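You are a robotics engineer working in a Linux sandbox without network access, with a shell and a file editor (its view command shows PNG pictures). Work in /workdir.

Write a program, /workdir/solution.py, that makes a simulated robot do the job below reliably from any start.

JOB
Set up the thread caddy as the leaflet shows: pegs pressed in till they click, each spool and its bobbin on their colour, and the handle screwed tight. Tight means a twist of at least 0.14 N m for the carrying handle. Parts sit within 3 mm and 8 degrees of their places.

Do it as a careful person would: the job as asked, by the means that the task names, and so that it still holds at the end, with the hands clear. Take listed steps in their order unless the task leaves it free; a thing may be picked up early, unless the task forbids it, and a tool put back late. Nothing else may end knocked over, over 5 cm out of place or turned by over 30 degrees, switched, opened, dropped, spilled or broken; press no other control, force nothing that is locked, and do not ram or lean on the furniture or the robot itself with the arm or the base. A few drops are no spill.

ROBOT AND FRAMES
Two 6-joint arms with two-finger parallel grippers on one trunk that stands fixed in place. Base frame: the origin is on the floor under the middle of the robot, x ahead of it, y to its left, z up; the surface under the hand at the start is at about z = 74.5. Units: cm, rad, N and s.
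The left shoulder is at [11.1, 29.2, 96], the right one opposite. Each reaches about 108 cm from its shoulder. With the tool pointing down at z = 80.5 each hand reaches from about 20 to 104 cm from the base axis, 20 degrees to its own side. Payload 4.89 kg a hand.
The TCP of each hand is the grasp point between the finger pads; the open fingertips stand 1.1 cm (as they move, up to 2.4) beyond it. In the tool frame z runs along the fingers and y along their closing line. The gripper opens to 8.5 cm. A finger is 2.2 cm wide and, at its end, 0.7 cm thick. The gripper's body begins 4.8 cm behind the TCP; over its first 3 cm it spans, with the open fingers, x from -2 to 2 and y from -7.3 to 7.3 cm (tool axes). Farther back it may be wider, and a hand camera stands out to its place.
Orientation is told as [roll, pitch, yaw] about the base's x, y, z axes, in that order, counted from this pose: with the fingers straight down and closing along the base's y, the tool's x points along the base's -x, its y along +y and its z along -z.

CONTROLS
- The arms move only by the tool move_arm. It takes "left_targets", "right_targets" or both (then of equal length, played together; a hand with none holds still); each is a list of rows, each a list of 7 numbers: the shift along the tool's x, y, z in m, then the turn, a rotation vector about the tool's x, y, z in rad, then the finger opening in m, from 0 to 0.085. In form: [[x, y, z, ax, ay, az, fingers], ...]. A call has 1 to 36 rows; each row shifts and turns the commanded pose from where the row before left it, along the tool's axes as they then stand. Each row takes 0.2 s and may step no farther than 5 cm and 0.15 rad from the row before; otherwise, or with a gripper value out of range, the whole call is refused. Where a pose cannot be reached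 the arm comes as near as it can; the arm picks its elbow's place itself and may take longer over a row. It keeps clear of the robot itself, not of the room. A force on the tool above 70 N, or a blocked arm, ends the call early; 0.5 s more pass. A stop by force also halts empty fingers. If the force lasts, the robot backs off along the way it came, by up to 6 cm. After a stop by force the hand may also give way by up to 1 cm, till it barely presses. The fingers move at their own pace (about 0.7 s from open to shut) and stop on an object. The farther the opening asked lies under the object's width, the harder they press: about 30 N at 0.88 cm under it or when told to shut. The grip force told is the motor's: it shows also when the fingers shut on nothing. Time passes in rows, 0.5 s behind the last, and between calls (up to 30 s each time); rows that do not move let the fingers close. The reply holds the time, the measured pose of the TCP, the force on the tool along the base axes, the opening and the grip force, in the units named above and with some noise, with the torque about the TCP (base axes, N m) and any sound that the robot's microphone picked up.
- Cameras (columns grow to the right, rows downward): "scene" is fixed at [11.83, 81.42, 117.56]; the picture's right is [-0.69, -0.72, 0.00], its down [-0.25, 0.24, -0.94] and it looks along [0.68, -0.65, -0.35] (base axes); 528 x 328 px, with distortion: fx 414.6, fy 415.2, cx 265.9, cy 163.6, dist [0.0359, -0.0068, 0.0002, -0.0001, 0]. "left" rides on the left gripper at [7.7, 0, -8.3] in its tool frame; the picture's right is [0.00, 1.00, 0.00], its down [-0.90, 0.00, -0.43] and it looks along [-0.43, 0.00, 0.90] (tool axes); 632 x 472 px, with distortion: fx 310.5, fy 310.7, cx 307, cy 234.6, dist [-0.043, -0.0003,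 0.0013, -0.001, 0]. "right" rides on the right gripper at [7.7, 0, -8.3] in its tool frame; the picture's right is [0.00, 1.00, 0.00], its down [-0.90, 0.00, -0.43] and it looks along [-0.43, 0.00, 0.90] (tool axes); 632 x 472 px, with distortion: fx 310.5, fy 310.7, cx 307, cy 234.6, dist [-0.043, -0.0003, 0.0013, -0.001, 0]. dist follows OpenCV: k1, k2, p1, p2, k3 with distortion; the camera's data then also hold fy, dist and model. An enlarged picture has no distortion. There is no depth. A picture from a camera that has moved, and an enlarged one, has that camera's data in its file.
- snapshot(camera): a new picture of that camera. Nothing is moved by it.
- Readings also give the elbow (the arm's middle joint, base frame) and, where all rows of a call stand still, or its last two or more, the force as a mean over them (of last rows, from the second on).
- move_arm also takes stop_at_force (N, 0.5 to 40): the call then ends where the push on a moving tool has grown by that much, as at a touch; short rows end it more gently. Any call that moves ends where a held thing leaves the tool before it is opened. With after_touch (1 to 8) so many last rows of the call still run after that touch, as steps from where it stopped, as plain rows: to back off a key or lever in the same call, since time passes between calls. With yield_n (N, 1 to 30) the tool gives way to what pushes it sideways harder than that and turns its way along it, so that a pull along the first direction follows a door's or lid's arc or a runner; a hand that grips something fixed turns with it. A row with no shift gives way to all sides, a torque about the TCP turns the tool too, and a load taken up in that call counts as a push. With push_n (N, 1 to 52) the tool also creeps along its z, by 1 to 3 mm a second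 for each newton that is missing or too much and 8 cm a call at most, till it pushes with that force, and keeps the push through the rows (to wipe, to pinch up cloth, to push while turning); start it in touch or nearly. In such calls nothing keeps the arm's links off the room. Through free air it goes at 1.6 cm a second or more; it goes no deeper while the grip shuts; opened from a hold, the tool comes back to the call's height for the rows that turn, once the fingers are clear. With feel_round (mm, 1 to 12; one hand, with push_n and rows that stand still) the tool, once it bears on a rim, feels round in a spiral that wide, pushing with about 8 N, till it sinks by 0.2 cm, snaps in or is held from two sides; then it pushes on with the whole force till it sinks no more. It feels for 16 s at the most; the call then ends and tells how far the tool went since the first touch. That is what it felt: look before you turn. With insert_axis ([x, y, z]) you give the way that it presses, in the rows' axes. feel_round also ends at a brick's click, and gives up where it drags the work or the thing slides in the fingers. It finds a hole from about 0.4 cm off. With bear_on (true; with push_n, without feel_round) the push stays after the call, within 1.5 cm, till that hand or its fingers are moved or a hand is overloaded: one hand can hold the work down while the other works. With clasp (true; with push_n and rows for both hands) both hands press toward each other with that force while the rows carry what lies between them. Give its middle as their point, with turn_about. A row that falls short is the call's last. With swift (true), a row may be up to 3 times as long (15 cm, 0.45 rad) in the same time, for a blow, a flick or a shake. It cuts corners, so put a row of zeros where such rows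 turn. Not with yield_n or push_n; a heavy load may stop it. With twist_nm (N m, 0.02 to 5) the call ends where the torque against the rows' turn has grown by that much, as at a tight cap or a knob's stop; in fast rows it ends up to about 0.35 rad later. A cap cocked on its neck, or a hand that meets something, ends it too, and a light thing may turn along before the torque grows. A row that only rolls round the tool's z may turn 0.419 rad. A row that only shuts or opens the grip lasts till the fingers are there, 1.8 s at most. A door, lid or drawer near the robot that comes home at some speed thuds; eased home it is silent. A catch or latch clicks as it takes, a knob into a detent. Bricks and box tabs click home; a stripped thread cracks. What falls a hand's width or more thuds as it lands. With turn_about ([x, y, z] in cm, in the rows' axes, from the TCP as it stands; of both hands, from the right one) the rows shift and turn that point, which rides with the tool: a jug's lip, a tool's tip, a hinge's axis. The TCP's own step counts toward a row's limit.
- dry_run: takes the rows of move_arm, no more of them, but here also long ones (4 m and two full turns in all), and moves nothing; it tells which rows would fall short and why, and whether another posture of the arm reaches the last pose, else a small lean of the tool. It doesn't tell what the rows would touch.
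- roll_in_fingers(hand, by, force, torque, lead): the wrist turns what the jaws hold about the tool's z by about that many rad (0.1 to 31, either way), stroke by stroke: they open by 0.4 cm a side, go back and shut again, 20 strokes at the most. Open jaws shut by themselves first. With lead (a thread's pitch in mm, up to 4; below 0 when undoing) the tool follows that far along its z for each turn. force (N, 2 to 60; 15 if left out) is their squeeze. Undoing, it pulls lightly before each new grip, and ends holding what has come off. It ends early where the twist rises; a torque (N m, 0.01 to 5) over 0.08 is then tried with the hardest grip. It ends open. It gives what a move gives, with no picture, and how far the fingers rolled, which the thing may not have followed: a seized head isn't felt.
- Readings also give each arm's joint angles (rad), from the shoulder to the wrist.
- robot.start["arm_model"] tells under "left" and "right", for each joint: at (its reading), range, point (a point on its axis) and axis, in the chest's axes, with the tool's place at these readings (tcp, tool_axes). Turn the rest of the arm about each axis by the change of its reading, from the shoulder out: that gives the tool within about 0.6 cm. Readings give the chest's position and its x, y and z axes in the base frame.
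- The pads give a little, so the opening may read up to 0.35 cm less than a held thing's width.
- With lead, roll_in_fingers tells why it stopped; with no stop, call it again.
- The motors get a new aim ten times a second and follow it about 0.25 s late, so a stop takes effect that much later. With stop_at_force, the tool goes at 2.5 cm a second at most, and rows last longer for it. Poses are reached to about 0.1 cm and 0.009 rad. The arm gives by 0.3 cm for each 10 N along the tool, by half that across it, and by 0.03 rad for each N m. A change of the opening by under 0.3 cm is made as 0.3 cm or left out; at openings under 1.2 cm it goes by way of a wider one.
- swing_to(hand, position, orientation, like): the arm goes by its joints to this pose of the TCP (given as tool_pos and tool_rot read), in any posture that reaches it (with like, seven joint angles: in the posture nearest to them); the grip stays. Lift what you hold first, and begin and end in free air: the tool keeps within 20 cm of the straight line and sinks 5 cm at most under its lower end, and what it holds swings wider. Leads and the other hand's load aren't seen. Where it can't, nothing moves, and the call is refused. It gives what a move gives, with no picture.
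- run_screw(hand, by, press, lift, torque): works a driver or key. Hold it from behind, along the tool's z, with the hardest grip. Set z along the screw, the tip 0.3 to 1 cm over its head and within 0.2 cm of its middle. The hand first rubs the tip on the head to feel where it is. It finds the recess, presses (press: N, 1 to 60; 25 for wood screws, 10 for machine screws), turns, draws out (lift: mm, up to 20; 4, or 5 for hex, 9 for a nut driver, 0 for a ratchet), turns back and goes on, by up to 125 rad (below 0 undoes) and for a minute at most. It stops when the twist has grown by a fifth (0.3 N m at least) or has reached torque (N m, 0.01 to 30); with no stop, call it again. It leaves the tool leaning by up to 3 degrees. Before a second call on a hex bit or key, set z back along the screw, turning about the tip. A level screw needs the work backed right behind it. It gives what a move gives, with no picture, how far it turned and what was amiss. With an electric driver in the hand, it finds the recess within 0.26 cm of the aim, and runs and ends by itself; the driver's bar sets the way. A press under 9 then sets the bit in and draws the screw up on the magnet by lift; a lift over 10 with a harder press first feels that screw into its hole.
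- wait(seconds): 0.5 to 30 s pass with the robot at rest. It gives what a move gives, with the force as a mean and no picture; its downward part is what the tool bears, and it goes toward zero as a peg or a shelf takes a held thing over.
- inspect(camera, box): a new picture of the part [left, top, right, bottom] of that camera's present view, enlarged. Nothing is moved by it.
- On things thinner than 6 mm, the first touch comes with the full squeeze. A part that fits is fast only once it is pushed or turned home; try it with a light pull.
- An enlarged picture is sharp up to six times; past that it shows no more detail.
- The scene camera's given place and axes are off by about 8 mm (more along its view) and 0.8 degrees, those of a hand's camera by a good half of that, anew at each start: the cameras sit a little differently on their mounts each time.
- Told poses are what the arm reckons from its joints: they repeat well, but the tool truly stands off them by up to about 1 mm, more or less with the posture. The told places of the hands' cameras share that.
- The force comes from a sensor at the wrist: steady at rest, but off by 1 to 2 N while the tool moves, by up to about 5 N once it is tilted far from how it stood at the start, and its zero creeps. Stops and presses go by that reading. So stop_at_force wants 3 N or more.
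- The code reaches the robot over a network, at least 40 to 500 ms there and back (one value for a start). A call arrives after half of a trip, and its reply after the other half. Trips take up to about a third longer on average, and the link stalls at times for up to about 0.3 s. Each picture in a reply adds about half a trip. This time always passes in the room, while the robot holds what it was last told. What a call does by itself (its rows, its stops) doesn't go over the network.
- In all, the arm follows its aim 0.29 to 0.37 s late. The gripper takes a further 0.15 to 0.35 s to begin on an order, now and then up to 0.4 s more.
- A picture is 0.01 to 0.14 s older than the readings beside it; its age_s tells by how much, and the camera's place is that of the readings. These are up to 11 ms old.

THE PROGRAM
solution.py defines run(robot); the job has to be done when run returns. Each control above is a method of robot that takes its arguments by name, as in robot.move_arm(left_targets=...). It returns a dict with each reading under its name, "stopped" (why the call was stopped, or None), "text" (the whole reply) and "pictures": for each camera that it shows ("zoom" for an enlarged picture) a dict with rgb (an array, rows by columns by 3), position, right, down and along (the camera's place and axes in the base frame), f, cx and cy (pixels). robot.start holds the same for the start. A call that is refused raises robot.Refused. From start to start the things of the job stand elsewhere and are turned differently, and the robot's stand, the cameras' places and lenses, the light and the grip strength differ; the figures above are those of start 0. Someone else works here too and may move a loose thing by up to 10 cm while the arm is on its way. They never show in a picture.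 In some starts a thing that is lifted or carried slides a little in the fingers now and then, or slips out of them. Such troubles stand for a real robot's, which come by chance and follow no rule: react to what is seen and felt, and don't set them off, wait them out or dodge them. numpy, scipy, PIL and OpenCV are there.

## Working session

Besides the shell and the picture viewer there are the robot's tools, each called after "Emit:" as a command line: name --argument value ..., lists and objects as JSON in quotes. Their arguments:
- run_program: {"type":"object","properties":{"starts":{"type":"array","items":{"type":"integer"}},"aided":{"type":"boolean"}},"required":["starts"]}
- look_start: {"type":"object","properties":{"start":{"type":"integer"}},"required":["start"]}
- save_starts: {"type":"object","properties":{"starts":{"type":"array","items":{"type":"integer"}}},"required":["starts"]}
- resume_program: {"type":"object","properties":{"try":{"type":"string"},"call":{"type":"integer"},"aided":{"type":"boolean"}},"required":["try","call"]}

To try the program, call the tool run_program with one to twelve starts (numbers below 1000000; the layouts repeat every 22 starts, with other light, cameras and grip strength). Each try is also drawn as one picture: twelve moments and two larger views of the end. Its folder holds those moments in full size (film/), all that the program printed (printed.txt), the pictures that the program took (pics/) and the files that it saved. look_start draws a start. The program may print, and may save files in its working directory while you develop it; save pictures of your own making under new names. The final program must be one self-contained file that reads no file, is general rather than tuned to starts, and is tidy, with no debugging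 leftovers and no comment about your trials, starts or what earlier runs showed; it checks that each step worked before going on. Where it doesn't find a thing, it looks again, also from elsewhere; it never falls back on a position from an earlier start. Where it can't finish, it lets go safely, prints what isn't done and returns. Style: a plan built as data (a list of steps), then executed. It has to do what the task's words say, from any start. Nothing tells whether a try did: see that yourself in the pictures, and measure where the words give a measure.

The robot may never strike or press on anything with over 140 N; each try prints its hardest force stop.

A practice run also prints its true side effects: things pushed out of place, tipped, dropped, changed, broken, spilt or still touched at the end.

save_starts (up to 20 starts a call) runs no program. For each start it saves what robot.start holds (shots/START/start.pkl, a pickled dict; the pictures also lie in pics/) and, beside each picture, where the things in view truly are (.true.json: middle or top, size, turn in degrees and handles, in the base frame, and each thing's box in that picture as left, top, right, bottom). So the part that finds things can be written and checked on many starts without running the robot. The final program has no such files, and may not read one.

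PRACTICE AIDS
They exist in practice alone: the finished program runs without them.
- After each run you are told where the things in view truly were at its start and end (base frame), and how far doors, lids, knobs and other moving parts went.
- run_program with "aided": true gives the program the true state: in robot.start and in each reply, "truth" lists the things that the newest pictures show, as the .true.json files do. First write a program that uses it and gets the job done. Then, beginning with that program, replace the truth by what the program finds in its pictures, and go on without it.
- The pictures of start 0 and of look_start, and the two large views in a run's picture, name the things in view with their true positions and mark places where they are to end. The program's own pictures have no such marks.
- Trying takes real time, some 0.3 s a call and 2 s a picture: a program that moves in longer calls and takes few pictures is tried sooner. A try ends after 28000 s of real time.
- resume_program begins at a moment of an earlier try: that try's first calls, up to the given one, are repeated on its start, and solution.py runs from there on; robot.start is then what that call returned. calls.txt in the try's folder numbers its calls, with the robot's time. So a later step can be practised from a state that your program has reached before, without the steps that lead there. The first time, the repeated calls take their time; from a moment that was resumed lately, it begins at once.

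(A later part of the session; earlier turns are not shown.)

```bash
cd /workdir && ls && wc -l src/*
```

```text
build.py
cal1.py
cal_left.pkl
cal_right.pkl
case.py
cstat.py
data
dbg.py
dev.py
e1.py
e10.py
e11.py
e2.py
e3.py
e4.py
e5.py
e6.py
e7.py
e8.py
e9.py
ed.py
fin.py
hfit.py
hfit2.py
hfit2.txt
hg.py
hshape.py
lib0.py
meas.py
montage.py
montage2.py
o1.txt
o2.txt
ov.py
pics
runs
sh.py
shapefit.py
shapefit2.py
shapefit3.py
shapefit4.py
sheet.py
shots
sj.py
solution.py
src
src_bak1
src_bak2
src_bak3
start0
sv.py
sweep.py
t1.py
t10.py
t11.py
t12.py
t13.py
t14.py
t15.py
t16.py
t17.py
t18.py
t19.py
t2.py
t20.py
t21.py
t22.py
t23.py
t24.py
t3.py
t4.py
t5.py
t6.py
t7.py
t8.py
t9.py
td.py
te.py
tf.py
tg.py
tl.py
tm.py
tp.py
tp2.py
tq.py
tr.py
tr2.py
v
x_common.py
x_drop.py
x_h.py
x_handle.py
x_log.py
x_peg.py
x_pos.py
x_set.py
x_shirt.py
x_slip.py
x_survey.py
   240 src/a_geometry.py
   108 src/b_parts.py
   273 src/c_vision.py
    47 src/d_finding.py
   107 src/d_ground.py
   262 src/d_parts.py
   206 src/e_arm.py
   122 src/f_scene.py
   276 src/g_planning.py
   481 src/h_worker.py
    31 src/z_plan.py
  2153 total
```

```bash
cd /workdir && cat src/g_planning.py
```

```text
# ---------------------------------------------------------------- planning a part's way

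# A plan's cost grows with the tool's tilt, with a poor grip and with too little room (in cells of the relief).
ROOM_COSTS = {8: 0, 6: 0.1, 4: 0.4, 3: 0.9, 2: 2, 1: 5, 0: np.inf}
PICK_MARGINS, PUT_MARGINS = ((2.7, 0), (1.5, 0), (0.9, 0)), ((1.4, 0), (0.7, 0.4))
STEEPEST, SEAT_WEIGHT = 1.1, 3
# The cost of a stop on the way, about that of standing up a lying part, and the most that one move may cost.
DETOUR, RAISING, COSTLIEST = 2.0, 8.5, 18
RISE = 7.5
# The ways in which a part may be dragged, and how far beyond the mat's corners.
COMPASS = [turn(k * np.pi / 8 * Z) @ X for k in range(16)]
MAT_BRIM = np.array([[-2.4, -8], [5, 8]])


@dataclass(eq=False)
class Hold:
    """The tool's pose in the frame of the part that it holds."""

    place: np.ndarray
    axes: np.ndarray
    lean: float
    grip: Grip
    cost: float

    def on(self, body):
        return Pose(body.to_base(self.place), body.axes @ self.axes)


@dataclass
class Reach:
    """A part as a hand meets it, with the opening that the fingers have beside it."""

    cost: float
    body: Body = None
    opening: float = 0.0


@dataclass
class Transfer:
    arm: Arm
    hold: Hold
    pick: Reach
    put: Reach
    cost: float
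    to_seat: bool = False


@functools.lru_cache(maxsize=None)
def holds(kind):
    """All the ways to hold a part."""
    found = []
    for grip in kind.grips:
        offsets = sorted({side * offset for offset in grip.offsets for side in (-1, 1)})
        for lean, offset in itertools.product([np.pi / 2] if grip.endwise else np.pi / 20 * np.arange(-20, 20), offsets):
            axes = tool_axes(0, lean) @ turn(np.pi / 2 * grip.endwise * Z)
            place = grip.height * Z + axes @ [offset, 0, grip.reach - fingertip(grip.width)]
            points = (kind.shape.surface(0.25)[0] - place) @ axes
            if abs(offset * np.cos(lean)) < 0.8 and not hand_shape(grip.width + 0.5).contains(points - 0.5 * Z).any():
                found.append(Hold(place, axes, lean, grip, grip.cost + abs(offset)))
    return found


def turns_true(hold):
    """Whether a hold has the handle by its knob and in line with the tool."""
    return hold.lean == 0 and abs(hold.place[0]) < 0.1 and hold.grip.width > 3


def tilt_of(direction):
    return angle_between(direction, Z)


def tilt_cost(tilt):
    return 1.5 * tilt + 2 * tilt ** 2 if tilt < STEEPEST else np.inf


def squared(body, yaw):
    """The same round part with its y axis level; if it stands upright, at this yaw."""
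    heading = np.arctan2(body.axis[1], body.axis[0]) if abs(body.axis[2]) < 0.999 else yaw
    frame = turn(heading * Z) @ turn(tilt_of(body.axis) * Y)
    return replace(body, axes=swing(frame[:, 2], body.axis) @ frame)


def spun(body, count=24):
    return [replace(body, axes=body.axes @ turn(2 * np.pi * k / count * Z)) for k in range(count)]


def swivelled(body):
    """A part that is to be put down, at each yaw that it may have."""
    if body.axis[2] > 0.99:
        return spun(body)
    return [turned.moved(np.zeros(3), turn(0.3 * k * Z)) for turned in spun(body, 2) for k in (-1, 0, 1)]


def best_reach(arm, hold, bodies, around, limit, with_part=None, weight=1):
    """The cheapest way for this hold to meet one of the bodies, coming straight down, or None.

    The relief around is all but the part itself; a part that is to be picked up is in the second relief too.
    """
    options = []
    for body in bodies:
        pose = hold.on(body)
        cost = weight * tilt_cost(tilt_of(-pose.axes[:, 2]))
        if cost < limit and arm.reaches(pose) and arm.reaches(pose.shifted(RISE * Z), 1.0):
            spare, roll = arm.posture(pose)[:2]
            options.append((cost + 0.05 * roll ** 2 + 0.1 * max(5 - spare, 0) + arm.mishaps_at(pose), body, pose))
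    best = Reach(limit)
    for cost, body, pose in sorted(options, key=lambda option: option[0]):
        if cost >= best.cost:
            break
        shut = ROOM_COSTS[around.room(arm.bulk(pose, hold.grip.width))]
        width = hold.grip.width if with_part or hold.grip.endwise else 2 * body.shape.radius
        for margin, penalty in PICK_MARGINS if with_part else PUT_MARGINS:
            if cost + shut + penalty < best.cost:
                opening = min(width + margin, WIDE_OPEN)
                opened = ROOM_COSTS[(with_part or around).room(arm.bulk(pose, opening))]
                if cost + max(shut, opened) + penalty < best.cost:
                    best = Reach(cost + max(shut, opened) + penalty, body, opening)
    return best if best.body else None


class Picks:
    """The ways in which the arms can take a part that lies there, worked out as they are asked for."""

    def __init__(self, kind, body, around):
        self.kind, self.around, self.with_part = kind, around, around.plus([body])
        ends = [body, turned_over(body)] if kind.reversible else [body]
        self.ends = [spun(squared(end, around.frame.yaw)) for end in ends]
        self._reaches = {}

    def reach(self, arm, hold, end):
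        key = arm, hold, end
        if key not in self._reaches:
            self._reaches[key] = best_reach(arm, hold, self.ends[end], self.around, COSTLIEST, self.with_part)
        return self._reaches[key]

    def transfer(self, arms, target, limit, step=None):
        """The cheapest way to bring the part to the target, which with a step is that step's seat; or None."""
        weight = SEAT_WEIGHT if step else 1
        options = []
        for hold, (end, bodies) in itertools.product(holds(self.kind), enumerate(self.ends)):
            if step and (hold.grip.endwise or step.finish == "screw" and not turns_true(hold)):
                continue
            taking, giving = (tilt_cost(abs(abs(hold.lean) - tilt_of(body.axis))) for body in (bodies[0], target))
            options.append((hold.cost + taking + weight * giving, weight * giving, hold, end))
        around, targets, best = self.around.cleared(target), swivelled(target), None
        for least, giving, hold, end in sorted(options, key=lambda option: option[0]):
            for arm in arms:
                pick = least < limit and self.reach(arm, hold, end)
                if pick and hold.cost + pick.cost + giving < limit:
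                    put = best_reach(arm, hold, targets, around, limit - hold.cost - pick.cost, weight=weight)
                    if put:
                        best = Transfer(arm, hold, pick, put, hold.cost + pick.cost + put.cost, bool(step))
                        limit = best.cost - 0.05
        return best


def free_spots(relief, near, count):
    """Places on the mat with much room round them, not far from the given points."""
    free = (np.abs(relief.heights - MAT_Z) < 0.05).astype(np.uint8)
    room = cv2.distanceTransform(free, cv2.DIST_L2, 5)[::7, ::7].ravel() * relief.CELL
    places = relief.grid(MAT_Z)[::7, ::7].reshape(-1, 3)
    scores = np.minimum(room, 8) - 0.06 * sum(np.linalg.norm((places - point)[:, :2], axis=1) for point in near)
    spots = []
    for index in np.argsort(-scores):
        if room[index] > 3.5 and all(np.linalg.norm(places[index] - spot) > 7 for spot in spots):
            spots.append(places[index])
            if len(spots) == count:
                break
    return spots


def laid_down(kind, spot, yaw, relief):
    """A part lying on its side at a spot, with its top toward the yaw."""
    ways = [Body(kind.shape, np.zeros(3), turn(yaw * Z) @ turn(tilt * Y)) for tilt in np.pi / 2 + 0.01 * np.arange(-10, 11)]
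    body = min(ways, key=lambda way: way.middle[2] - way.points()[:, 2].min())
    return relief.rested(body.moved(spot - body.middle))


def plan_transfer(scene, step, arms, all_arms):
    """The next move of a step's part: to its seat, or else to a spot from where that is easier. None if there is none."""
    kind, seat = step.kind, scene.seated(step, step.proud)
    around = scene.relief(but=step)
    spots = free_spots(around, [seat.place, scene.loose[step].middle], 6)
    standing = [Body(kind.shape, spot, scene.caddy.axes) for spot in spots if kind.name != "peg"]

    def lying():
        for yaw, spot in itertools.product(np.pi + np.array([0, 0.9, -0.9, 1.8, -1.8]), spots):
            body = laid_down(kind, spot, yaw, around)
            if body.points()[:, 2].min() < MAT_Z + 0.1:
                yield body

    def route(body, hands, stops, limit):
        """The first move of the cheapest way on, directly or by one of the stops, and the cost of it all."""
        picks = Picks(kind, body, around)
        best = picks.transfer(hands, seat, min(limit, COSTLIEST), step)
        limit = best.cost if best else limit
        for stop in stops:
            upright = stop.axis[2] > 0.99
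            spare = limit - DETOUR - (0.5 if upright else RAISING)
            if spare <= 0:
                break
            first = picks.transfer(hands, stop, min(spare, COSTLIEST))
            if first:
                second, rest = route(stop, all_arms, [] if upright else standing[:3], limit - DETOUR - first.cost - 0.5)
                if second:
                    best, limit = first, first.cost + DETOUR + rest
        return best, limit

    return route(scene.loose[step], arms, itertools.chain(standing, lying()), 3 * COSTLIEST)[0]


def crowding(body, around):
    """The share of the funnel of space that a hand needs round a part which other things take up."""
    funnel = np.array([radius * way + height * Z for radius, height in ((0.8, 0.3), (1.6, 0.3), (2.4, 0.8), (4, 3), (6, 4))
                       for way in COMPASS])
    points = thinned(body.points(), 12)
    points[:, 2] = body.points()[:, 2].min()
    points = points[:, None] + funnel
    return float(np.mean(around.heights[around.cells(points)] > points[..., 2]))


def ways_out(body, around):
    """The level shifts that take a part to a less crowded place, the best first. Each ends where the part drops off a step."""
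    found, crowded = [], crowding(body, around)
    for way in COMPASS:
        for length in np.arange(0.4, 10, 0.4):
            there = body.moved(length * way)
            if around.depth(there.core(0.2)) > 0.1 or not within(around.frame.to_local(there.middle)[:2], *(around.limits + MAT_BRIM)):
                break
            found.append((crowding(around.rested(there), around) + 0.01 * length, length * way))
            if around.depth(there.points()) < -0.5:
                break
    return [shift for cost, shift in sorted(found, key=lambda option: option[0]) if cost < crowded]


def plan_drag(scene, step, arms):
    """How to draw a part into the open under the shut fingertips: the arm, its pose on the part, and the shift. Or None."""
    body, around = scene.loose[step], scene.relief(but=step)
    points = body.points(0.1)
    top = np.r_[points[points[:, 2] > points[:, 2].max() - 0.2, :2].mean(0), points[:, 2].max()]
    touches = []
    for arm, lean, yaw in itertools.product(arms, (0, -0.15, 0.15, -0.4, 0.4, -0.7, 0.7), 2 * np.pi * spread(24, 1)):
        axes = tool_axes(scene.caddy.yaw + yaw - np.pi / 24, lean)
        pose = Pose(top - axes @ [1.1 * np.sign(lean), 0, fingertip(0)], axes)
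        if arm.reaches(pose) and arm.reaches(pose.shifted(RISE * Z), 1.0):
            cost = ROOM_COSTS[around.room(arm.bulk(pose, 0))] + tilt_cost(abs(lean)) + arm.mishaps_at(pose)
            touches.append((cost + 2 * (arm is not arms[0]) + 0.05 * arm.posture(pose)[1] ** 2, arm, pose))
    touches = sorted((touch for touch in touches if touch[0] < COSTLIEST), key=lambda touch: touch[0])
    for shift, (_, arm, pose) in itertools.product(ways_out(body, around), touches[:25]):
        way = [pose.shifted(share * shift - 0.15 * Z) for share in np.linspace(1, 0, 12)]
        if all(arm.reaches(passed) and around.room(arm.bulk(passed, 0)) for passed in way):
            return arm, pose, shift
    return None


def viewpoints(arm, body, others, ground, relief):
    """Two poses from which the camera sees a body well, from different sides, or else none."""
    heading = arm.posture(Pose(body.middle, TOOL_DOWN))[3]
    points, options = thinned(body.points(0.5), 40), []
    for swivel, slant in itertools.product(0.45 * np.arange(-5, 6), (0.3, 0.55, 0.8)):
        for distance in (20, 25, 31):
            pose = arm.aimed_at(body.middle, heading + swivel, slant, distance)
            if arm.reaches(pose, 2) and relief.depth(arm.bulk(pose, arm.opening), 1.2) < -1.5:
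                eye = arm.camera_at(pose).eye
                sight = points + np.linspace(0.2, 0.8, 7)[:, None, None] * (eye - points)
                covered = hidden(points, eye, others) | (ground.heights[ground.cells(sight)] > sight[..., 2]).any(0)
                cost = 3 * covered.mean() + 0.06 * swivel ** 2 + abs(slant - 0.55) + 0.04 * distance
                options.append((cost, eye - body.middle, pose))
                break
    if len(options) < 2:
        return []
    pair = min(itertools.combinations(options, 2),
               key=lambda two: two[0][0] + two[1][0] + 3 * max(0.7 - angle_between(two[0][1], two[1][1]), 0))
    return sorted((option[2] for option in pair), key=lambda pose: np.linalg.norm(pose.axes - arm.pose.axes))
```

```bash
cd /workdir && cat src/f_scene.py; cat t24.py
```

```text
# ---------------------------------------------------------------- what is known of the table

@dataclass(frozen=True, eq=False)
class Step:
    """One part to put in: its seat in the caddy's frame, how it is made fast, and how proud it stands till then."""

    kind: Kind
    colour: str
    seat: np.ndarray
    finish: str = ""
    proud: float = 0.0

    @property
    def name(self):
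        return f"peg of the {self.colour} hole" if self.kind.name == "peg" else f"{self.colour} {self.kind.name}".strip()

    @property
    def thread(self):
        return self.colour if "thread" in self.kind.paints else ""


class Scene:
    """The ground, the caddy, the rack, the loose parts as last seen, and the steps that are done."""

    def __init__(self, steps, caddy):
        self.steps, self.caddy = steps, caddy
        self.ground = self.rack = self._footing = None
        self.loose, self.done = {}, []

    def seated(self, step, proud=0.0, caddy=None):
        caddy = caddy or self.caddy
        return Body(step.kind.shape, caddy.to_base(step.seat + proud * Z), caddy.axes, step.thread)

    def on_seat(self, step, body):
        """How high a part stands over its seat if it is upright and in line with it, else None."""
        body = head_up(body) if step.kind.reversible else body
        off = body.place - self.seated(step).place
        if np.hypot(*off[:2]) < 0.3 and body.axis[2] > np.cos(0.13) and -0.3 < off[2] < max(step.kind.entry - 0.5, step.proud + 0.3):
            return float(off[2])
        return None

    def is_home(self, step, body):
        height = self.on_seat(step, body)
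        return height is not None and height < max(0.25, 0.75 * step.proud)

    def fixtures(self):
        return [self.caddy] + [self.rack] * (self.rack is not None)

    def parts(self, but=None):
        return ([self.seated(step) for step in self.done if step is not but]
                + [body for step, body in self.loose.items() if step is not but])

    def bodies(self, but=None):
        return self.fixtures() + self.parts(but)

    def footing(self):
        """The relief of all that a part may rest on."""
        key = [np.round(np.r_[body.place * 4, body.yaw * 60]).tolist() for body in self.fixtures()]
        if self._footing is None or self._footing[0] != key:
            self._footing = key, self.ground.plus(self.fixtures())
        return self._footing[1]

    def relief(self, but=None):
        return self.footing().plus(self.parts(but))

    def in_place(self, step):
        """Whether a part, as last seen, needs no more carrying."""
        height = self.on_seat(step, self.loose[step])
        return height is not None and (height < 0.25 or bool(step.finish))

    def finish(self, step):
        del self.loose[step]
        self.done.append(step)

    def reopen(self, views):
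        """Takes back each step whose part doesn't show on its seat. A peg that has clicked stays in."""
        for step in [step for step in self.done if step.finish != "press"]:
            seat = self.seated(step)
            if evidence(seat, framing(views, seat), self.bodies(but=step)) < SEEN - 0.05:
                self.done.remove(step)
                self.loose[step] = seat

    def where_it_was(self, step, views, known):
        """A part that shows as well at its old place as at any near it has not moved."""
        was, others = self.loose.get(step), self.fixtures() + known
        body, sureness = find_near(step.kind, [was] if was else [], views, others, self.footing(), 1.2)
        if sureness > SEEN and evidence(was, framing(views, was), others) > evidence(body, framing(views, was), others) - 0.06:
            return was, sureness
        return body, sureness

    def on_its_seat(self, step, views, known):
        guesses = [self.seated(step, proud) for proud in {0.0, step.proud} if step in self.loose]
        return find_near(step.kind, guesses, views, self.fixtures() + known, self.footing(), 0.2)

    def in_the_rack(self, step, views, known):
        holes = self.rack.to_base(RACK_HOLES) - RACK_DEPTH * Z if self.rack and step.kind.name == "peg" else []
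        sightings = (find_near(step.kind, [Body(PEG, hole)], views, self.fixtures() + known, self.footing(), 1.2)
                     for hole in sorted(holes, key=lambda hole: -self.caddy.to_local(hole)[1]))
        return next((sighting for sighting in sightings if sighting[1] > SEEN), (None, 0.0))

    def anywhere(self, step, views, known):
        return find_part(step.kind, step.thread, views, self.fixtures(), known, self.footing())

    def read(self, views, doubted=None):
        """Finds the loose parts in pictures of the whole table, and gives the evidence for each.

        The doubted step's part is searched for even if something like it shows where it was, and a poor
        sighting of it is kept for a closer look.
        """
        self.reopen(views)
        sureness = {step: 0.0 for kind in KINDS.values() for step in self.steps if step.kind is kind and step not in self.done}
        found = {step: self.seated(step) for step in self.done}
        for search, step in itertools.product((self.where_it_was, self.on_its_seat, self.in_the_rack, self.anywhere), sureness):
            if sureness[step] < (SURE + 0.1 if step is doubted else SURE - 0.1):
                body, anew = search(step, views, [body for other, body in found.items() if other is not step])
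                if anew > max(sureness[step], GONE if step is doubted else SEEN):
                    self.loose[step], sureness[step] = body, anew
                if sureness[step] > SEEN:
                    found[step] = self.loose[step]
        return sureness
from case import *
import time
for f in ('10/0657','5/0802','7/0233','7/0745'):
    D=case(f'runs/028_start{f}_trouble.pkl'); w=restore(D['state']); sc=w.scene; st=PLAN[D['step']]; c=sc.caddy
    for k in range(3):
        t=time.time(); p=plan_drag(sc,st,w.ready_arms())
        if not p: print(f,'no drag'); break
        arm,pose,sh=p; b=sc.loose[st]; H=arm.hand(pose,0).points(.35); low=H[H[:,2]<H[:,2].min()+.01].mean(0)
        sc.loose[st]=sc.footing().rested(b.moved(sh)); t1=time.time()-t; T=plan_transfer(sc,st,w.arms,w.arms)
        print(f,f"{t1:.1f}s",arm.side,'tool',pose.axes[:,2]@c.axes,'touch',(low-b.middle)@c.axes,'shift',sh@c.axes,c.to_local(sc.loose[st].middle),T and round(T.cost,1))
        if T: break
```

```bash
cd /workdir && cat src/h_worker.py src/z_plan.py
```

```text
# ---------------------------------------------------------------- doing the work

TRIES = 9
STILL = [np.zeros(6)] * 6
NUDGES = [0.16 * way for way in (0 * X, X, -X, Y, -Y, 2 * X, -2 * X, X + Y, -X - Y, X - Y, Y - X)]
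# The handle's thread, and the twists in N m that are aimed at and put up with; the job asks for 0.14.
PITCH, TWIST_AIM, TWIST_LEAST = 0.11, 0.23, 0.17


class Worker:
    """Carries out the steps with whichever arm suits, while the other one waits at its park."""

    def __init__(self, robot, steps):
        self.robot, self.steps = robot, steps
        self.arms = [Arm(robot, side) for side in ("left", "right")]
        self.arm, self.scene = self.arms[0], None
        self.first_views, self.surveyed_for = [], None

    # Getting about

    def ready_arms(self):
        return sorted(self.arms, key=lambda arm: arm is not self.arm)

    def use(self, arm):
        if arm is not self.arm:
            self.park()
            self.arm = arm

    def park(self):
        self.travel(self.arm.park)

    def go(self, *goals, **options):
        """A move that has to end at its goal. Word of a slip may come late and cut the next move short."""
        arm = self.arm
        reply = arm.move(*goals, **options)
        if "left the tool" in (reply["stopped"] or "") and not arm.load and len(goals) == 1:
            reply = arm.move(*goals, **options)
        if not reply["stopped"] and np.linalg.norm(arm.pose.place - goals[-1].place) > 0.3:
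            reply = arm.move(goals[-1], **options)
        if reply["stopped"] or np.linalg.norm(arm.pose.place - goals[-1].place) > 0.8:
            arm.play(STILL)
            raise Trouble(f"a move fell short ({reply['stopped']})")

    def travel(self, goal, carried=None):
        """Goes up, over and down to the goal, no higher than it takes to keep the hand and a sliding load clear."""
        arm, start = self.arm, self.arm.pose
        relief = self.scene.relief(but=carried) if self.scene and self.scene.ground else None
        gap, slack = (arm.gap, arm.slack()) if arm.load else (max(arm.gap, arm.opening), 0)

        def clear(pose):
            points = [arm.bulk(pose, gap)] + ([arm.held(pose).points(0.5) - slack * Z] if arm.load else [])
            return relief.depth(np.concatenate(points), 1.2) < -0.9 if relief else pose.place[2] > 99

        for level in np.arange(min(start.place[2], goal.place[2]), 116, 1.5):
            ends = [pose.shifted(max(level - pose.place[2], 0) * Z) for pose in (start, goal)]
            way = [arm.drawn_in(pose) for pose in ends[:1] + arm.between(*ends, 3.8, 0.13)]
            if all(clear(pose) for pose in way[::-1]):
                return self.go(*way, goal)
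        raise Trouble("no clear way for the arm")

    def lower(self, goal, force=5, pace=0.5):
        """Goes to the goal gently. Tells whether it got there without touching anything."""
        stopped = self.arm.move(goal, pace=pace, stop_at_force=force)["stopped"]
        if stopped and self.arm.load:
            self.arm.play(STILL[:3])
        return not stopped

    def push(self, force):
        """Presses straight down. Gives the reply."""
        return self.arm.play(STILL, push_n=force, insert_axis=(-Z @ self.arm.pose.axes).tolist())

    def rise(self, height=RISE):
        self.go(self.arm.drawn_in(self.arm.pose.shifted(height * Z)), pace=2)

    # Seeing

    def find_caddy(self):
        """A first, rough place of the caddy, from the start's pictures or from above the table."""
        seen = None
        for arm in self.arms:
            picture = self.robot.start["pictures"][arm.side]
            seen = seen or spot_caddy(View(picture, blockers=[arm.hand()], white=guess_white(picture["rgb"])))
        for self.arm in self.arms:
            self.park()
        for (x, y), arm in zip(((62, 0), (62, 15), (62, -15), (52, 0), (70, -8), (70, 8), (52, -25), (52, 25)),
                               itertools.cycle(self.arms[::-1])):
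            if seen:
                break
            self.use(arm)
            self.travel(Pose(np.array([x, y, 108.0]), TOOL_DOWN))
            view = arm.picture()
            view.white = guess_white(view.rgb)
            seen = spot_caddy(view)
        if not seen:
            raise Trouble("the caddy is not to be seen")
        self.scene = Scene(self.steps, seen)

    def calibrate(self, arm):
        """Learns how an arm's camera sits and what its white is, from views of the caddy."""
        self.use(arm)
        for distance in (15, 17, 20):
            caddy = self.scene.caddy
            target = caddy.to_base([-4, 3 * arm.sign, 3])
            heading = arm.posture(Pose(target, TOOL_DOWN))[3]
            for lean in np.arange(0.05, 0.9, 0.05):
                axes = tool_axes(heading, lean)
                middle = Pose(target - distance * axes[:, 2], axes)
                if arm.reaches(middle, 3):
                    break
            poses = [Pose(middle.place, axes @ turn(roll * Z)) for roll in (1.3, 0, -1.3)]
            poses.append(Pose(middle.place + caddy.axes @ [-5, 9 * arm.sign, 5], tool_axes(caddy.yaw, lean)))
            self.travel(Pose(np.r_[(middle.place - 6 * caddy.axes[:, 0])[:2], 101], poses[0].axes))
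            arm.mount, views = np.zeros(6), []
            for pose in poses:
                self.go(pose)
                views.append(arm.picture())
            arm.white = np.median([guess_white(view.rgb) for view in views], 0)
            for view in views:
                view.white = arm.white
            sightings = [(view, seen) for view, seen in zip(views, map(spot_caddy, views)) if seen]
            if len(sightings) >= 3:
                arm.mount, self.scene.caddy, error = solve_mount(sightings)
                if error < 0.08:
                    return
        raise Trouble(f"the {arm.side} camera can't be set by the caddy")

    def scan(self, swivel=0.0):
        """Pictures of the whole table, each place from two sides, by both arms in turn."""
        frame, views = self.scene.ground.frame if self.scene.ground else self.scene.caddy, []
        for arm in self.ready_arms():
            self.use(arm)
            arm.opening = WIDE_OPEN
            for x, y, aside in ((0, 14, 36), (-18, 14, 36), (-18, 40, 14), (0, 40, 14)):
                target = frame.to_base([x, y * arm.sign, 0])
                poses = [arm.aimed_at(target, frame.yaw + swivel * arm.sign, slant, 40, 0.21) for slant in np.arange(0.45, 1, 0.05)]
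                pose = next((pose for pose in poses if arm.reaches(pose)), None)
                if pose:
                    self.travel(pose)
                    views += [arm.picture(target, 40), arm.picture(frame.to_base([x, aside * arm.sign, 0]), 40)]
        return views

    def survey(self, doubted=None, enough=SEEN):
        """Looks over the table, from other sides too while the evidence for the doubted part, or else any, is not enough."""
        scene, views = self.scene, []
        for swivel in (0.0, -1.5, 0.8, -0.8):
            for view in self.scan(swivel):
                view.compare(self.first_views)
                views.append(view)
            self.first_views = self.first_views or list(views)
            scene.ground = scene.ground or map_ground(scene.caddy, views)
            self.refit_caddy(sorted(views, key=lambda view: -view.frames(scene.caddy.points(0.5)).mean())[:3], [])
            scene.rack = find_rack(scene.caddy, views, scene.ground, scene.rack)
            if all(sureness > enough for step, sureness in scene.read(views, doubted).items() if doubted in (step, None)):
                break
        self.surveyed_for = doubted

    def look(self, step, first=True):
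        """Fixes a part's place from two near views, and checks its neighbours in them."""
        scene, kind, ground = self.scene, step.kind, self.scene.footing()
        was, others, views = scene.loose[step], scene.bodies(but=step), []
        for arm in self.ready_arms():
            poses = viewpoints(arm, was, others, scene.ground, scene.relief())
            if poses:
                break
        else:
            raise Trouble("there is no place to look at it from")
        self.use(arm)
        for pose, width in zip(poses, (28, 16)):
            self.travel(pose)
            views.append(arm.picture(was.middle, width))
            views[-1].focus(was.middle, 4)
        body, sureness = find_near(kind, lookalikes(kind, was), views, others, ground)
        if sureness < SURE - 0.1:
            anew = find_part(kind, step.thread, views, scene.fixtures(), scene.parts(but=step), ground)
            body, sureness = max((body, sureness), anew, key=lambda found: found[1])
        if sureness < SEEN:
            raise Lost("it is not where it was")
        scene.loose[step] = body
        if np.linalg.norm(body.middle - was.middle) > 2 and first:
            return self.look(step, False)
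        for other, seen in scene.loose.items() if self.surveyed_for is not step else ():
            around = scene.bodies(but=other)
            seeing = [view for view in views if view.shows(thinned(seen.points(0.5), 40), around).mean() > 0.8]
            if other is not step and seeing and find_near(other.kind, [seen], seeing, around, ground)[1] < GONE:
                raise Lost(f"the {other.name} is not where it was")

    def still_there(self, step, body):
        """Checks that a part is where the hand is about to take it, unless the view from here has proved to be poor."""
        view, others = self.arm.picture(body.middle, 14), self.scene.bodies(but=step)
        if view.shows(thinned(body.points(0.5), 60), others).mean() > 0.3 and self.arm.mishaps_at(self.arm.pose) < 2:
            seen, support = fit(body, [view], others, (0.1, 0.1, 0.05, 0.02, 0.02, 0.02), narrowing(0.2))
            if support < SURE and evidence(seen, [view], others) < GONE:
                raise Lost("it has been moved")

    def refit_caddy(self, views, others):
        seated = [self.scene.seated(step) for step in self.scene.done]
        caddy, support = find_caddy_near(self.scene.caddy, views, others + seated)
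        if support < 0.35:
            raise Lost("the caddy is not where it was")
        self.scene.caddy = caddy

    def refit_load(self, step, floor):
        """Checks in a picture how the hand holds its load, which hangs free above this level. Gives the picture."""
        arm, held = self.arm, self.arm.held()
        view = arm.picture(held.to_base([0, 0, step.kind.shape.height / 4]), 18)
        slack = np.clip(held.points(0.5)[:, 2].min() - floor, 0, arm.slack())
        body, support = find_held(held, view, self.scene.bodies(but=step), arm.jaws(), slack)
        if support < 0.3:
            raise Lost("it is not in the fingers as it should be")
        arm.take(body)
        return view

    # Handling

    def choose(self, step):
        """Plans a part's next move on fresh pictures by the arm that is to make it. None if it needs none or has none."""
        scene = self.scene
        transfer = not scene.in_place(step) and plan_transfer(scene, step, self.ready_arms(), self.arms)
        for arm in sorted(self.arms, key=lambda arm: arm is not (transfer.arm if transfer else self.arm)):
            self.use(arm)
            self.look(step)
            if scene.in_place(step):
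                return None
            transfer = plan_transfer(scene, step, [arm], self.arms)
            if transfer:
                return transfer
        return None

    def drag(self, step):
        """Draws a part that the fingers can't get round toward open ground, under their shut tips."""
        plan = plan_drag(self.scene, step, self.ready_arms())
        if not plan:
            raise Trouble("there is no way to take it")
        arm, start, shift = plan
        self.use(arm)
        arm.opening = 0
        self.travel(start.shifted(RISE * Z))
        arm.set_fingers(0)
        if not self.lower(start.shifted(0.7 * Z)) or self.lower(start.shifted(-0.6 * Z), 3.5, 0.08):
            raise Lost("the fingertips did not come down on it")
        arm.play(STILL[:3])
        bearing = arm.pose.shifted(-0.1 * Z)
        arm.move(bearing, bearing.shifted(shift), pace=0.25, stop_at_force=10)
        self.scene.loose[step] = self.scene.footing().rested(self.scene.loose[step].moved(arm.pose.place - bearing.place))
        arm.mishaps.append(start)
        self.rise()
        arm.opening = WIDE_OPEN

    def pick_up(self, step, transfer):
        """Takes a part. For a shallow grip the fingertips feel for what the part lies on."""
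        arm, body, grip = transfer.arm, transfer.pick.body, transfer.hold.grip
        goal = transfer.hold.on(body)
        self.use(arm)
        arm.opening = transfer.pick.opening
        self.travel(goal.shifted(RISE * Z))
        self.still_there(step, body)
        feeling = grip.reach < 0.3 and self.scene.footing().depth(arm.hand(goal).points(0.35)) > -0.4
        if self.lower(goal.shifted(0.5 * feeling * Z)) and feeling and not self.lower(goal.shifted(-0.6 * Z), 3.5, 0.08):
            arm.play(STILL[:3])
            self.rise(fingertip(grip.width) - fingertip(arm.opening))
        if arm.pose.place[2] > goal.place[2] + 0.2:
            raise Lost("the fingers met something on their way")
        self.still_there(step, body)
        arm.set_fingers(grip.width - 0.9)
        if not -0.45 < arm.gap - grip.width < 0.35:
            arm.set_fingers(transfer.pick.opening)
            raise Lost("the fingers did not get it")
        arm.take(body.moved(-((body.middle - arm.pose.place) @ arm.pose.axes[:, 1]) * arm.pose.axes[:, 1]))
        self.rise()

    def let_go(self, step, opening):
        self.scene.loose[step], self.arm.load = self.arm.held(), None
        self.arm.set_fingers(opening)
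        self.rise(max(self.scene.loose[step].points(0.5)[:, 2].max() + 3 - self.arm.pose.place[2], RISE))

    def set_down(self, step, transfer):
        """Puts the load on a free spot."""
        arm, target = self.arm, transfer.put.body
        self.travel(arm.drawn_in(transfer.hold.on(target).shifted((1 + arm.slack()) * Z)), step)
        self.refit_load(step, MAT_Z)
        goal = arm.pose_to_put(target)
        if self.lower(goal.shifted(0.8 * Z)):
            self.lower(goal.shifted(-0.6 * Z), 3.5, 0.12)
        self.let_go(step, transfer.put.opening)

    def put_aside(self, step):
        """Lowers the load onto the mat just as it is held, and lets go."""
        arm, relief = self.arm, self.scene.relief(but=step)
        opening = 2 * step.kind.shape.radius + 2
        for spot in free_spots(relief, [arm.pose.place], 15):
            low = Pose(spot, arm.pose.axes)
            low = low.shifted((relief.depth(arm.bulk(low, opening), 0.6) + 0.2) * Z)
            high = low.shifted((step.kind.shape.size + 1) * Z)
            if low.place[2] < MAT_Z + 4 and arm.reaches(low) and arm.reaches(high):
                self.travel(high, step)
                self.lower(low, 3.5, 0.2)
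                break
        self.let_go(step, opening)

    def line_up(self, step):
        """The pose that puts the load on its seat, from a picture of both."""
        view = self.refit_load(step, self.scene.seated(step, step.kind.entry + 0.35).place[2])
        self.refit_caddy([view], [self.arm.held()])
        return self.arm.pose_to_put(self.scene.seated(step, step.proud))

    def seat(self, step, transfer):
        """Lowers the load onto its seat. Where it lands on the rim, it is lifted, looked at, and tried a little aside."""
        arm, planned = self.arm, transfer.hold.on(transfer.put.body)
        entry = step.kind.entry - step.proud
        self.travel(arm.drawn_in(planned.shifted((entry + 1 + arm.slack()) * Z)), step)
        goal = self.line_up(step)
        if not self.lower(goal.shifted((entry + 1) * Z)):
            self.rise(1.5)

        def short():
            return arm.pose.place[2] - goal.place[2]

        for aside in NUDGES:
            goal = self.line_up(step).shifted(turn(planned.yaw * Z) @ aside)
            past = goal.shifted((min(planned.place[2] - goal.place[2], 0) - 0.5) * Z)
            if self.lower(goal.shifted((entry + 0.4) * Z), 4, 0.25):
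                self.lower(past, 7, 0.12)
            for _ in range(2):
                if 0.3 < short() < entry - 0.2:
                    self.lower(past, 8, 0.12)
            if -0.35 < short() < entry - min(0.55, 0.6 * entry):
                return
            slid = short() - np.clip(short(), 0, entry)
            if abs(slid) > 0.3:
                arm.take(arm.held().moved(-slid * Z))
            self.rise(entry + 1 - np.clip(short(), 0, entry))
        raise Trouble("it does not go onto its seat")

    def over(self, step, holds):
        """Turns to the arm that can have the first of these holds on a seated part. Gives the pose for that."""
        around = self.scene.relief(but=step)
        for hold, arm in itertools.product(holds, self.ready_arms()):
            reach = best_reach(arm, hold, spun(self.scene.seated(step)), around, COSTLIEST)
            if reach:
                self.use(arm)
                return hold.on(reach.body)
        raise Trouble("it is out of reach")

    def press(self, step):
        """Presses a peg with the shut fingertips till it clicks, or is felt to be home."""
        shut = Grip(PEG.height, 0, 0, 0)
        pushes = [Hold(PEG.height * Z - fingertip(0) * tool_axes(0, lean)[:, 2], tool_axes(0, lean), lean, shut, 0)
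                  for lean in 0.08 * np.arange(7)]
        goal, arm = self.over(step, pushes), self.arm
        arm.opening = 0
        self.travel(goal.shifted(3 * Z))
        arm.set_fingers(0)
        if self.lower(goal.shifted(-0.6 * Z), 5, 0.25):
            raise Lost("it is not in its hole")
        clicked = any("snap" in self.push(force)["text"] for force in (20, 32, 42, 52))
        if not clicked:
            self.rise(1)
            self.lower(goal.shifted(-0.6 * Z), 4, 0.1)
        proud = arm.pose.place[2] - goal.place[2]
        self.rise(4)
        if not clicked and abs(proud) > 0.22:
            raise Trouble("it does not click in")

    def return_to(self, step):
        """Sets the open fingers round the knob of a handle that is on its stud."""
        goal = self.over(step, [hold for hold in holds(step.kind) if turns_true(hold)])
        self.arm.opening = 2 * step.kind.shape.radius + 1.5
        self.travel(goal.shifted(RISE * Z))
        if not self.lower(goal.shifted(step.proud * Z)):
            raise Lost("the fingers met something on their way")

    def screw(self, step):
        """Runs the handle, which the fingers are at, down its stud until it binds, and tightens it."""
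        arm, scene = self.arm, self.scene
        scene.loose[step], arm.load = scene.seated(step, step.proud), None
        square = Pose(np.r_[scene.seated(step).place[:2], arm.pose.place[2]], tool_axes(arm.pose.yaw, 0))
        for turns in range(1, 9):
            reply = arm.read(self.robot.roll_in_fingers(hand=arm.side, by=2 * np.pi, torque=0.12, lead=10 * PITCH))
            arm.opening = arm.gap
            self.go(square.shifted(-min(turns * PITCH, step.proud) * Z))
            twist = self.tighten() if reply["stopped"] else 0.0
            if twist > TWIST_LEAST:
                print(f"The {step.name} is tight: it bore {twist:.2f} N m.")
                return
        raise Trouble("it does not come tight")

    def tighten(self):
        """Turns on bit by bit with the hardest grip. Gives the twist that was reached, as a mean of readings."""
        arm, start, opening = self.arm, self.arm.pose, self.arm.opening
        free = np.mean([arm.play(STILL[:2])[f"{arm.side}_moment"][2] for _ in range(3)])
        arm.set_fingers(0)
        twists, best = [], 0.0
        while len(twists) < 30 and best < TWIST_AIM:
            arm.play([np.r_[0, 0, 0, 0.02 * Z]] + STILL[:3])
            twists.append(arm.moment[2] - free)
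            best = max(best, sum(twists[-5:]) / 5)
        arm.set_fingers(opening)
        self.go(start)
        return best

    def confirm(self, step):
        """Checks by eye that a part has stayed on its seat."""
        scene, seat = self.scene, self.scene.seated(step)
        view, others = self.arm.picture(seat.middle, 16), scene.bodies(but=step)
        body, _ = fit(seat, [view], others, (0.1, 0.1, 0.1, 0.02, 0.02, 0.001), narrowing(0.2))
        if evidence(body, [view], others) < SEEN or not scene.is_home(step, body):
            self.look(step)
            if not scene.is_home(step, scene.loose[step]):
                raise Trouble("it does not sit right")

    def bring(self, step):
        """Brings a part onto its seat, by way of free spots where need be, and holds on to it.

        Gives the last transfer, or None if the part proves to be in place already.
        """
        for _ in range(6):
            transfer = self.choose(step)
            if self.scene.in_place(step):
                return None
            if not transfer:
                self.drag(step)
                continue
            self.pick_up(step, transfer)
            if transfer.to_seat:
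                self.seat(step, transfer)
                return transfer
            self.set_down(step, transfer)
        raise Trouble("it does not come any nearer to its seat")

    def attempt(self, step):
        """Seats a step's part, unless it is there already, and makes it fast."""
        if step not in self.scene.loose:
            raise Lost("it is not to be seen")
        transfer = self.bring(step)
        if step.finish == "screw":
            if not transfer:
                self.return_to(step)
            self.screw(step)
            self.rise()
        elif transfer:
            self.let_go(step, transfer.put.opening)
        if step.finish == "press":
            self.press(step)
        else:
            self.confirm(step)
        self.scene.finish(step)

    def withdraw(self, step):
        """Gets the hand empty and up off the table."""
        if self.arm.load:
            self.put_aside(step)
        elif self.arm.pose.place[2] < MAT_Z + 16:
            self.rise(MAT_Z + 17 - self.arm.pose.place[2])

    def do(self, step):
        """Carries out a step. After a mishap it looks the table over and goes on from what it finds."""
        for arm in self.arms:
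            arm.mishaps.clear()
        for tried in range(TRIES):
            try:
                if tried:
                    self.withdraw(step)
                    self.survey(step, min(SEEN + 0.05 * tried, SURE))
                return self.attempt(step)
            except (Trouble, self.robot.Refused) as trouble:
                print(f"The {step.name}: {trouble}.")
                self.arm.mishaps.append(self.arm.pose)
        self.withdraw(step)
        raise Trouble(f"gave up on the {step.name}")

    def prepare(self):
        self.find_caddy()
        for arm in self.arms[::-1]:
            self.calibrate(arm)
        self.survey()

    def undone(self):
        return [step for step in self.steps if not (self.scene and step in self.scene.done)]



# ---------------------------------------------------------------- the leaflet's steps

PLAN = (
    [Step(KINDS["peg"], colour, hole - KINDS["peg"].entry * Z, "press", 0.49) for colour, hole in HOLES.items()]
    + [Step(KINDS["spool"], colour, hole) for colour, hole in HOLES.items()]
    + [Step(KINDS["bobbin"], colour, hole + SPOOL.height * Z) for colour, hole in HOLES.items()]
    + [Step(KINDS["pincushion"], "", BIG_RING), Step(KINDS["thimble"], "", POST),
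       Step(KINDS["tape measure"], "", SMALL_RING), Step(KINDS["handle"], "", STUD, "screw", 0.5)]
)


def run(robot):
    worker = Worker(robot, PLAN)
    try:
        worker.prepare()
        for _ in range(3):
            for step in worker.undone():
                worker.do(step)
            worker.survey()
            if not worker.undone():
                break
    except (Trouble, robot.Refused) as trouble:
        print(f"Stopping: {trouble}.")
    try:
        worker.park()
    except (Trouble, robot.Refused) as trouble:
        print(f"The hand could not be parked: {trouble}.")
    undone = [step.name for step in worker.undone()]
    print(f"Not done: {', '.join(undone)}." if undone else "The caddy is set up.")
```

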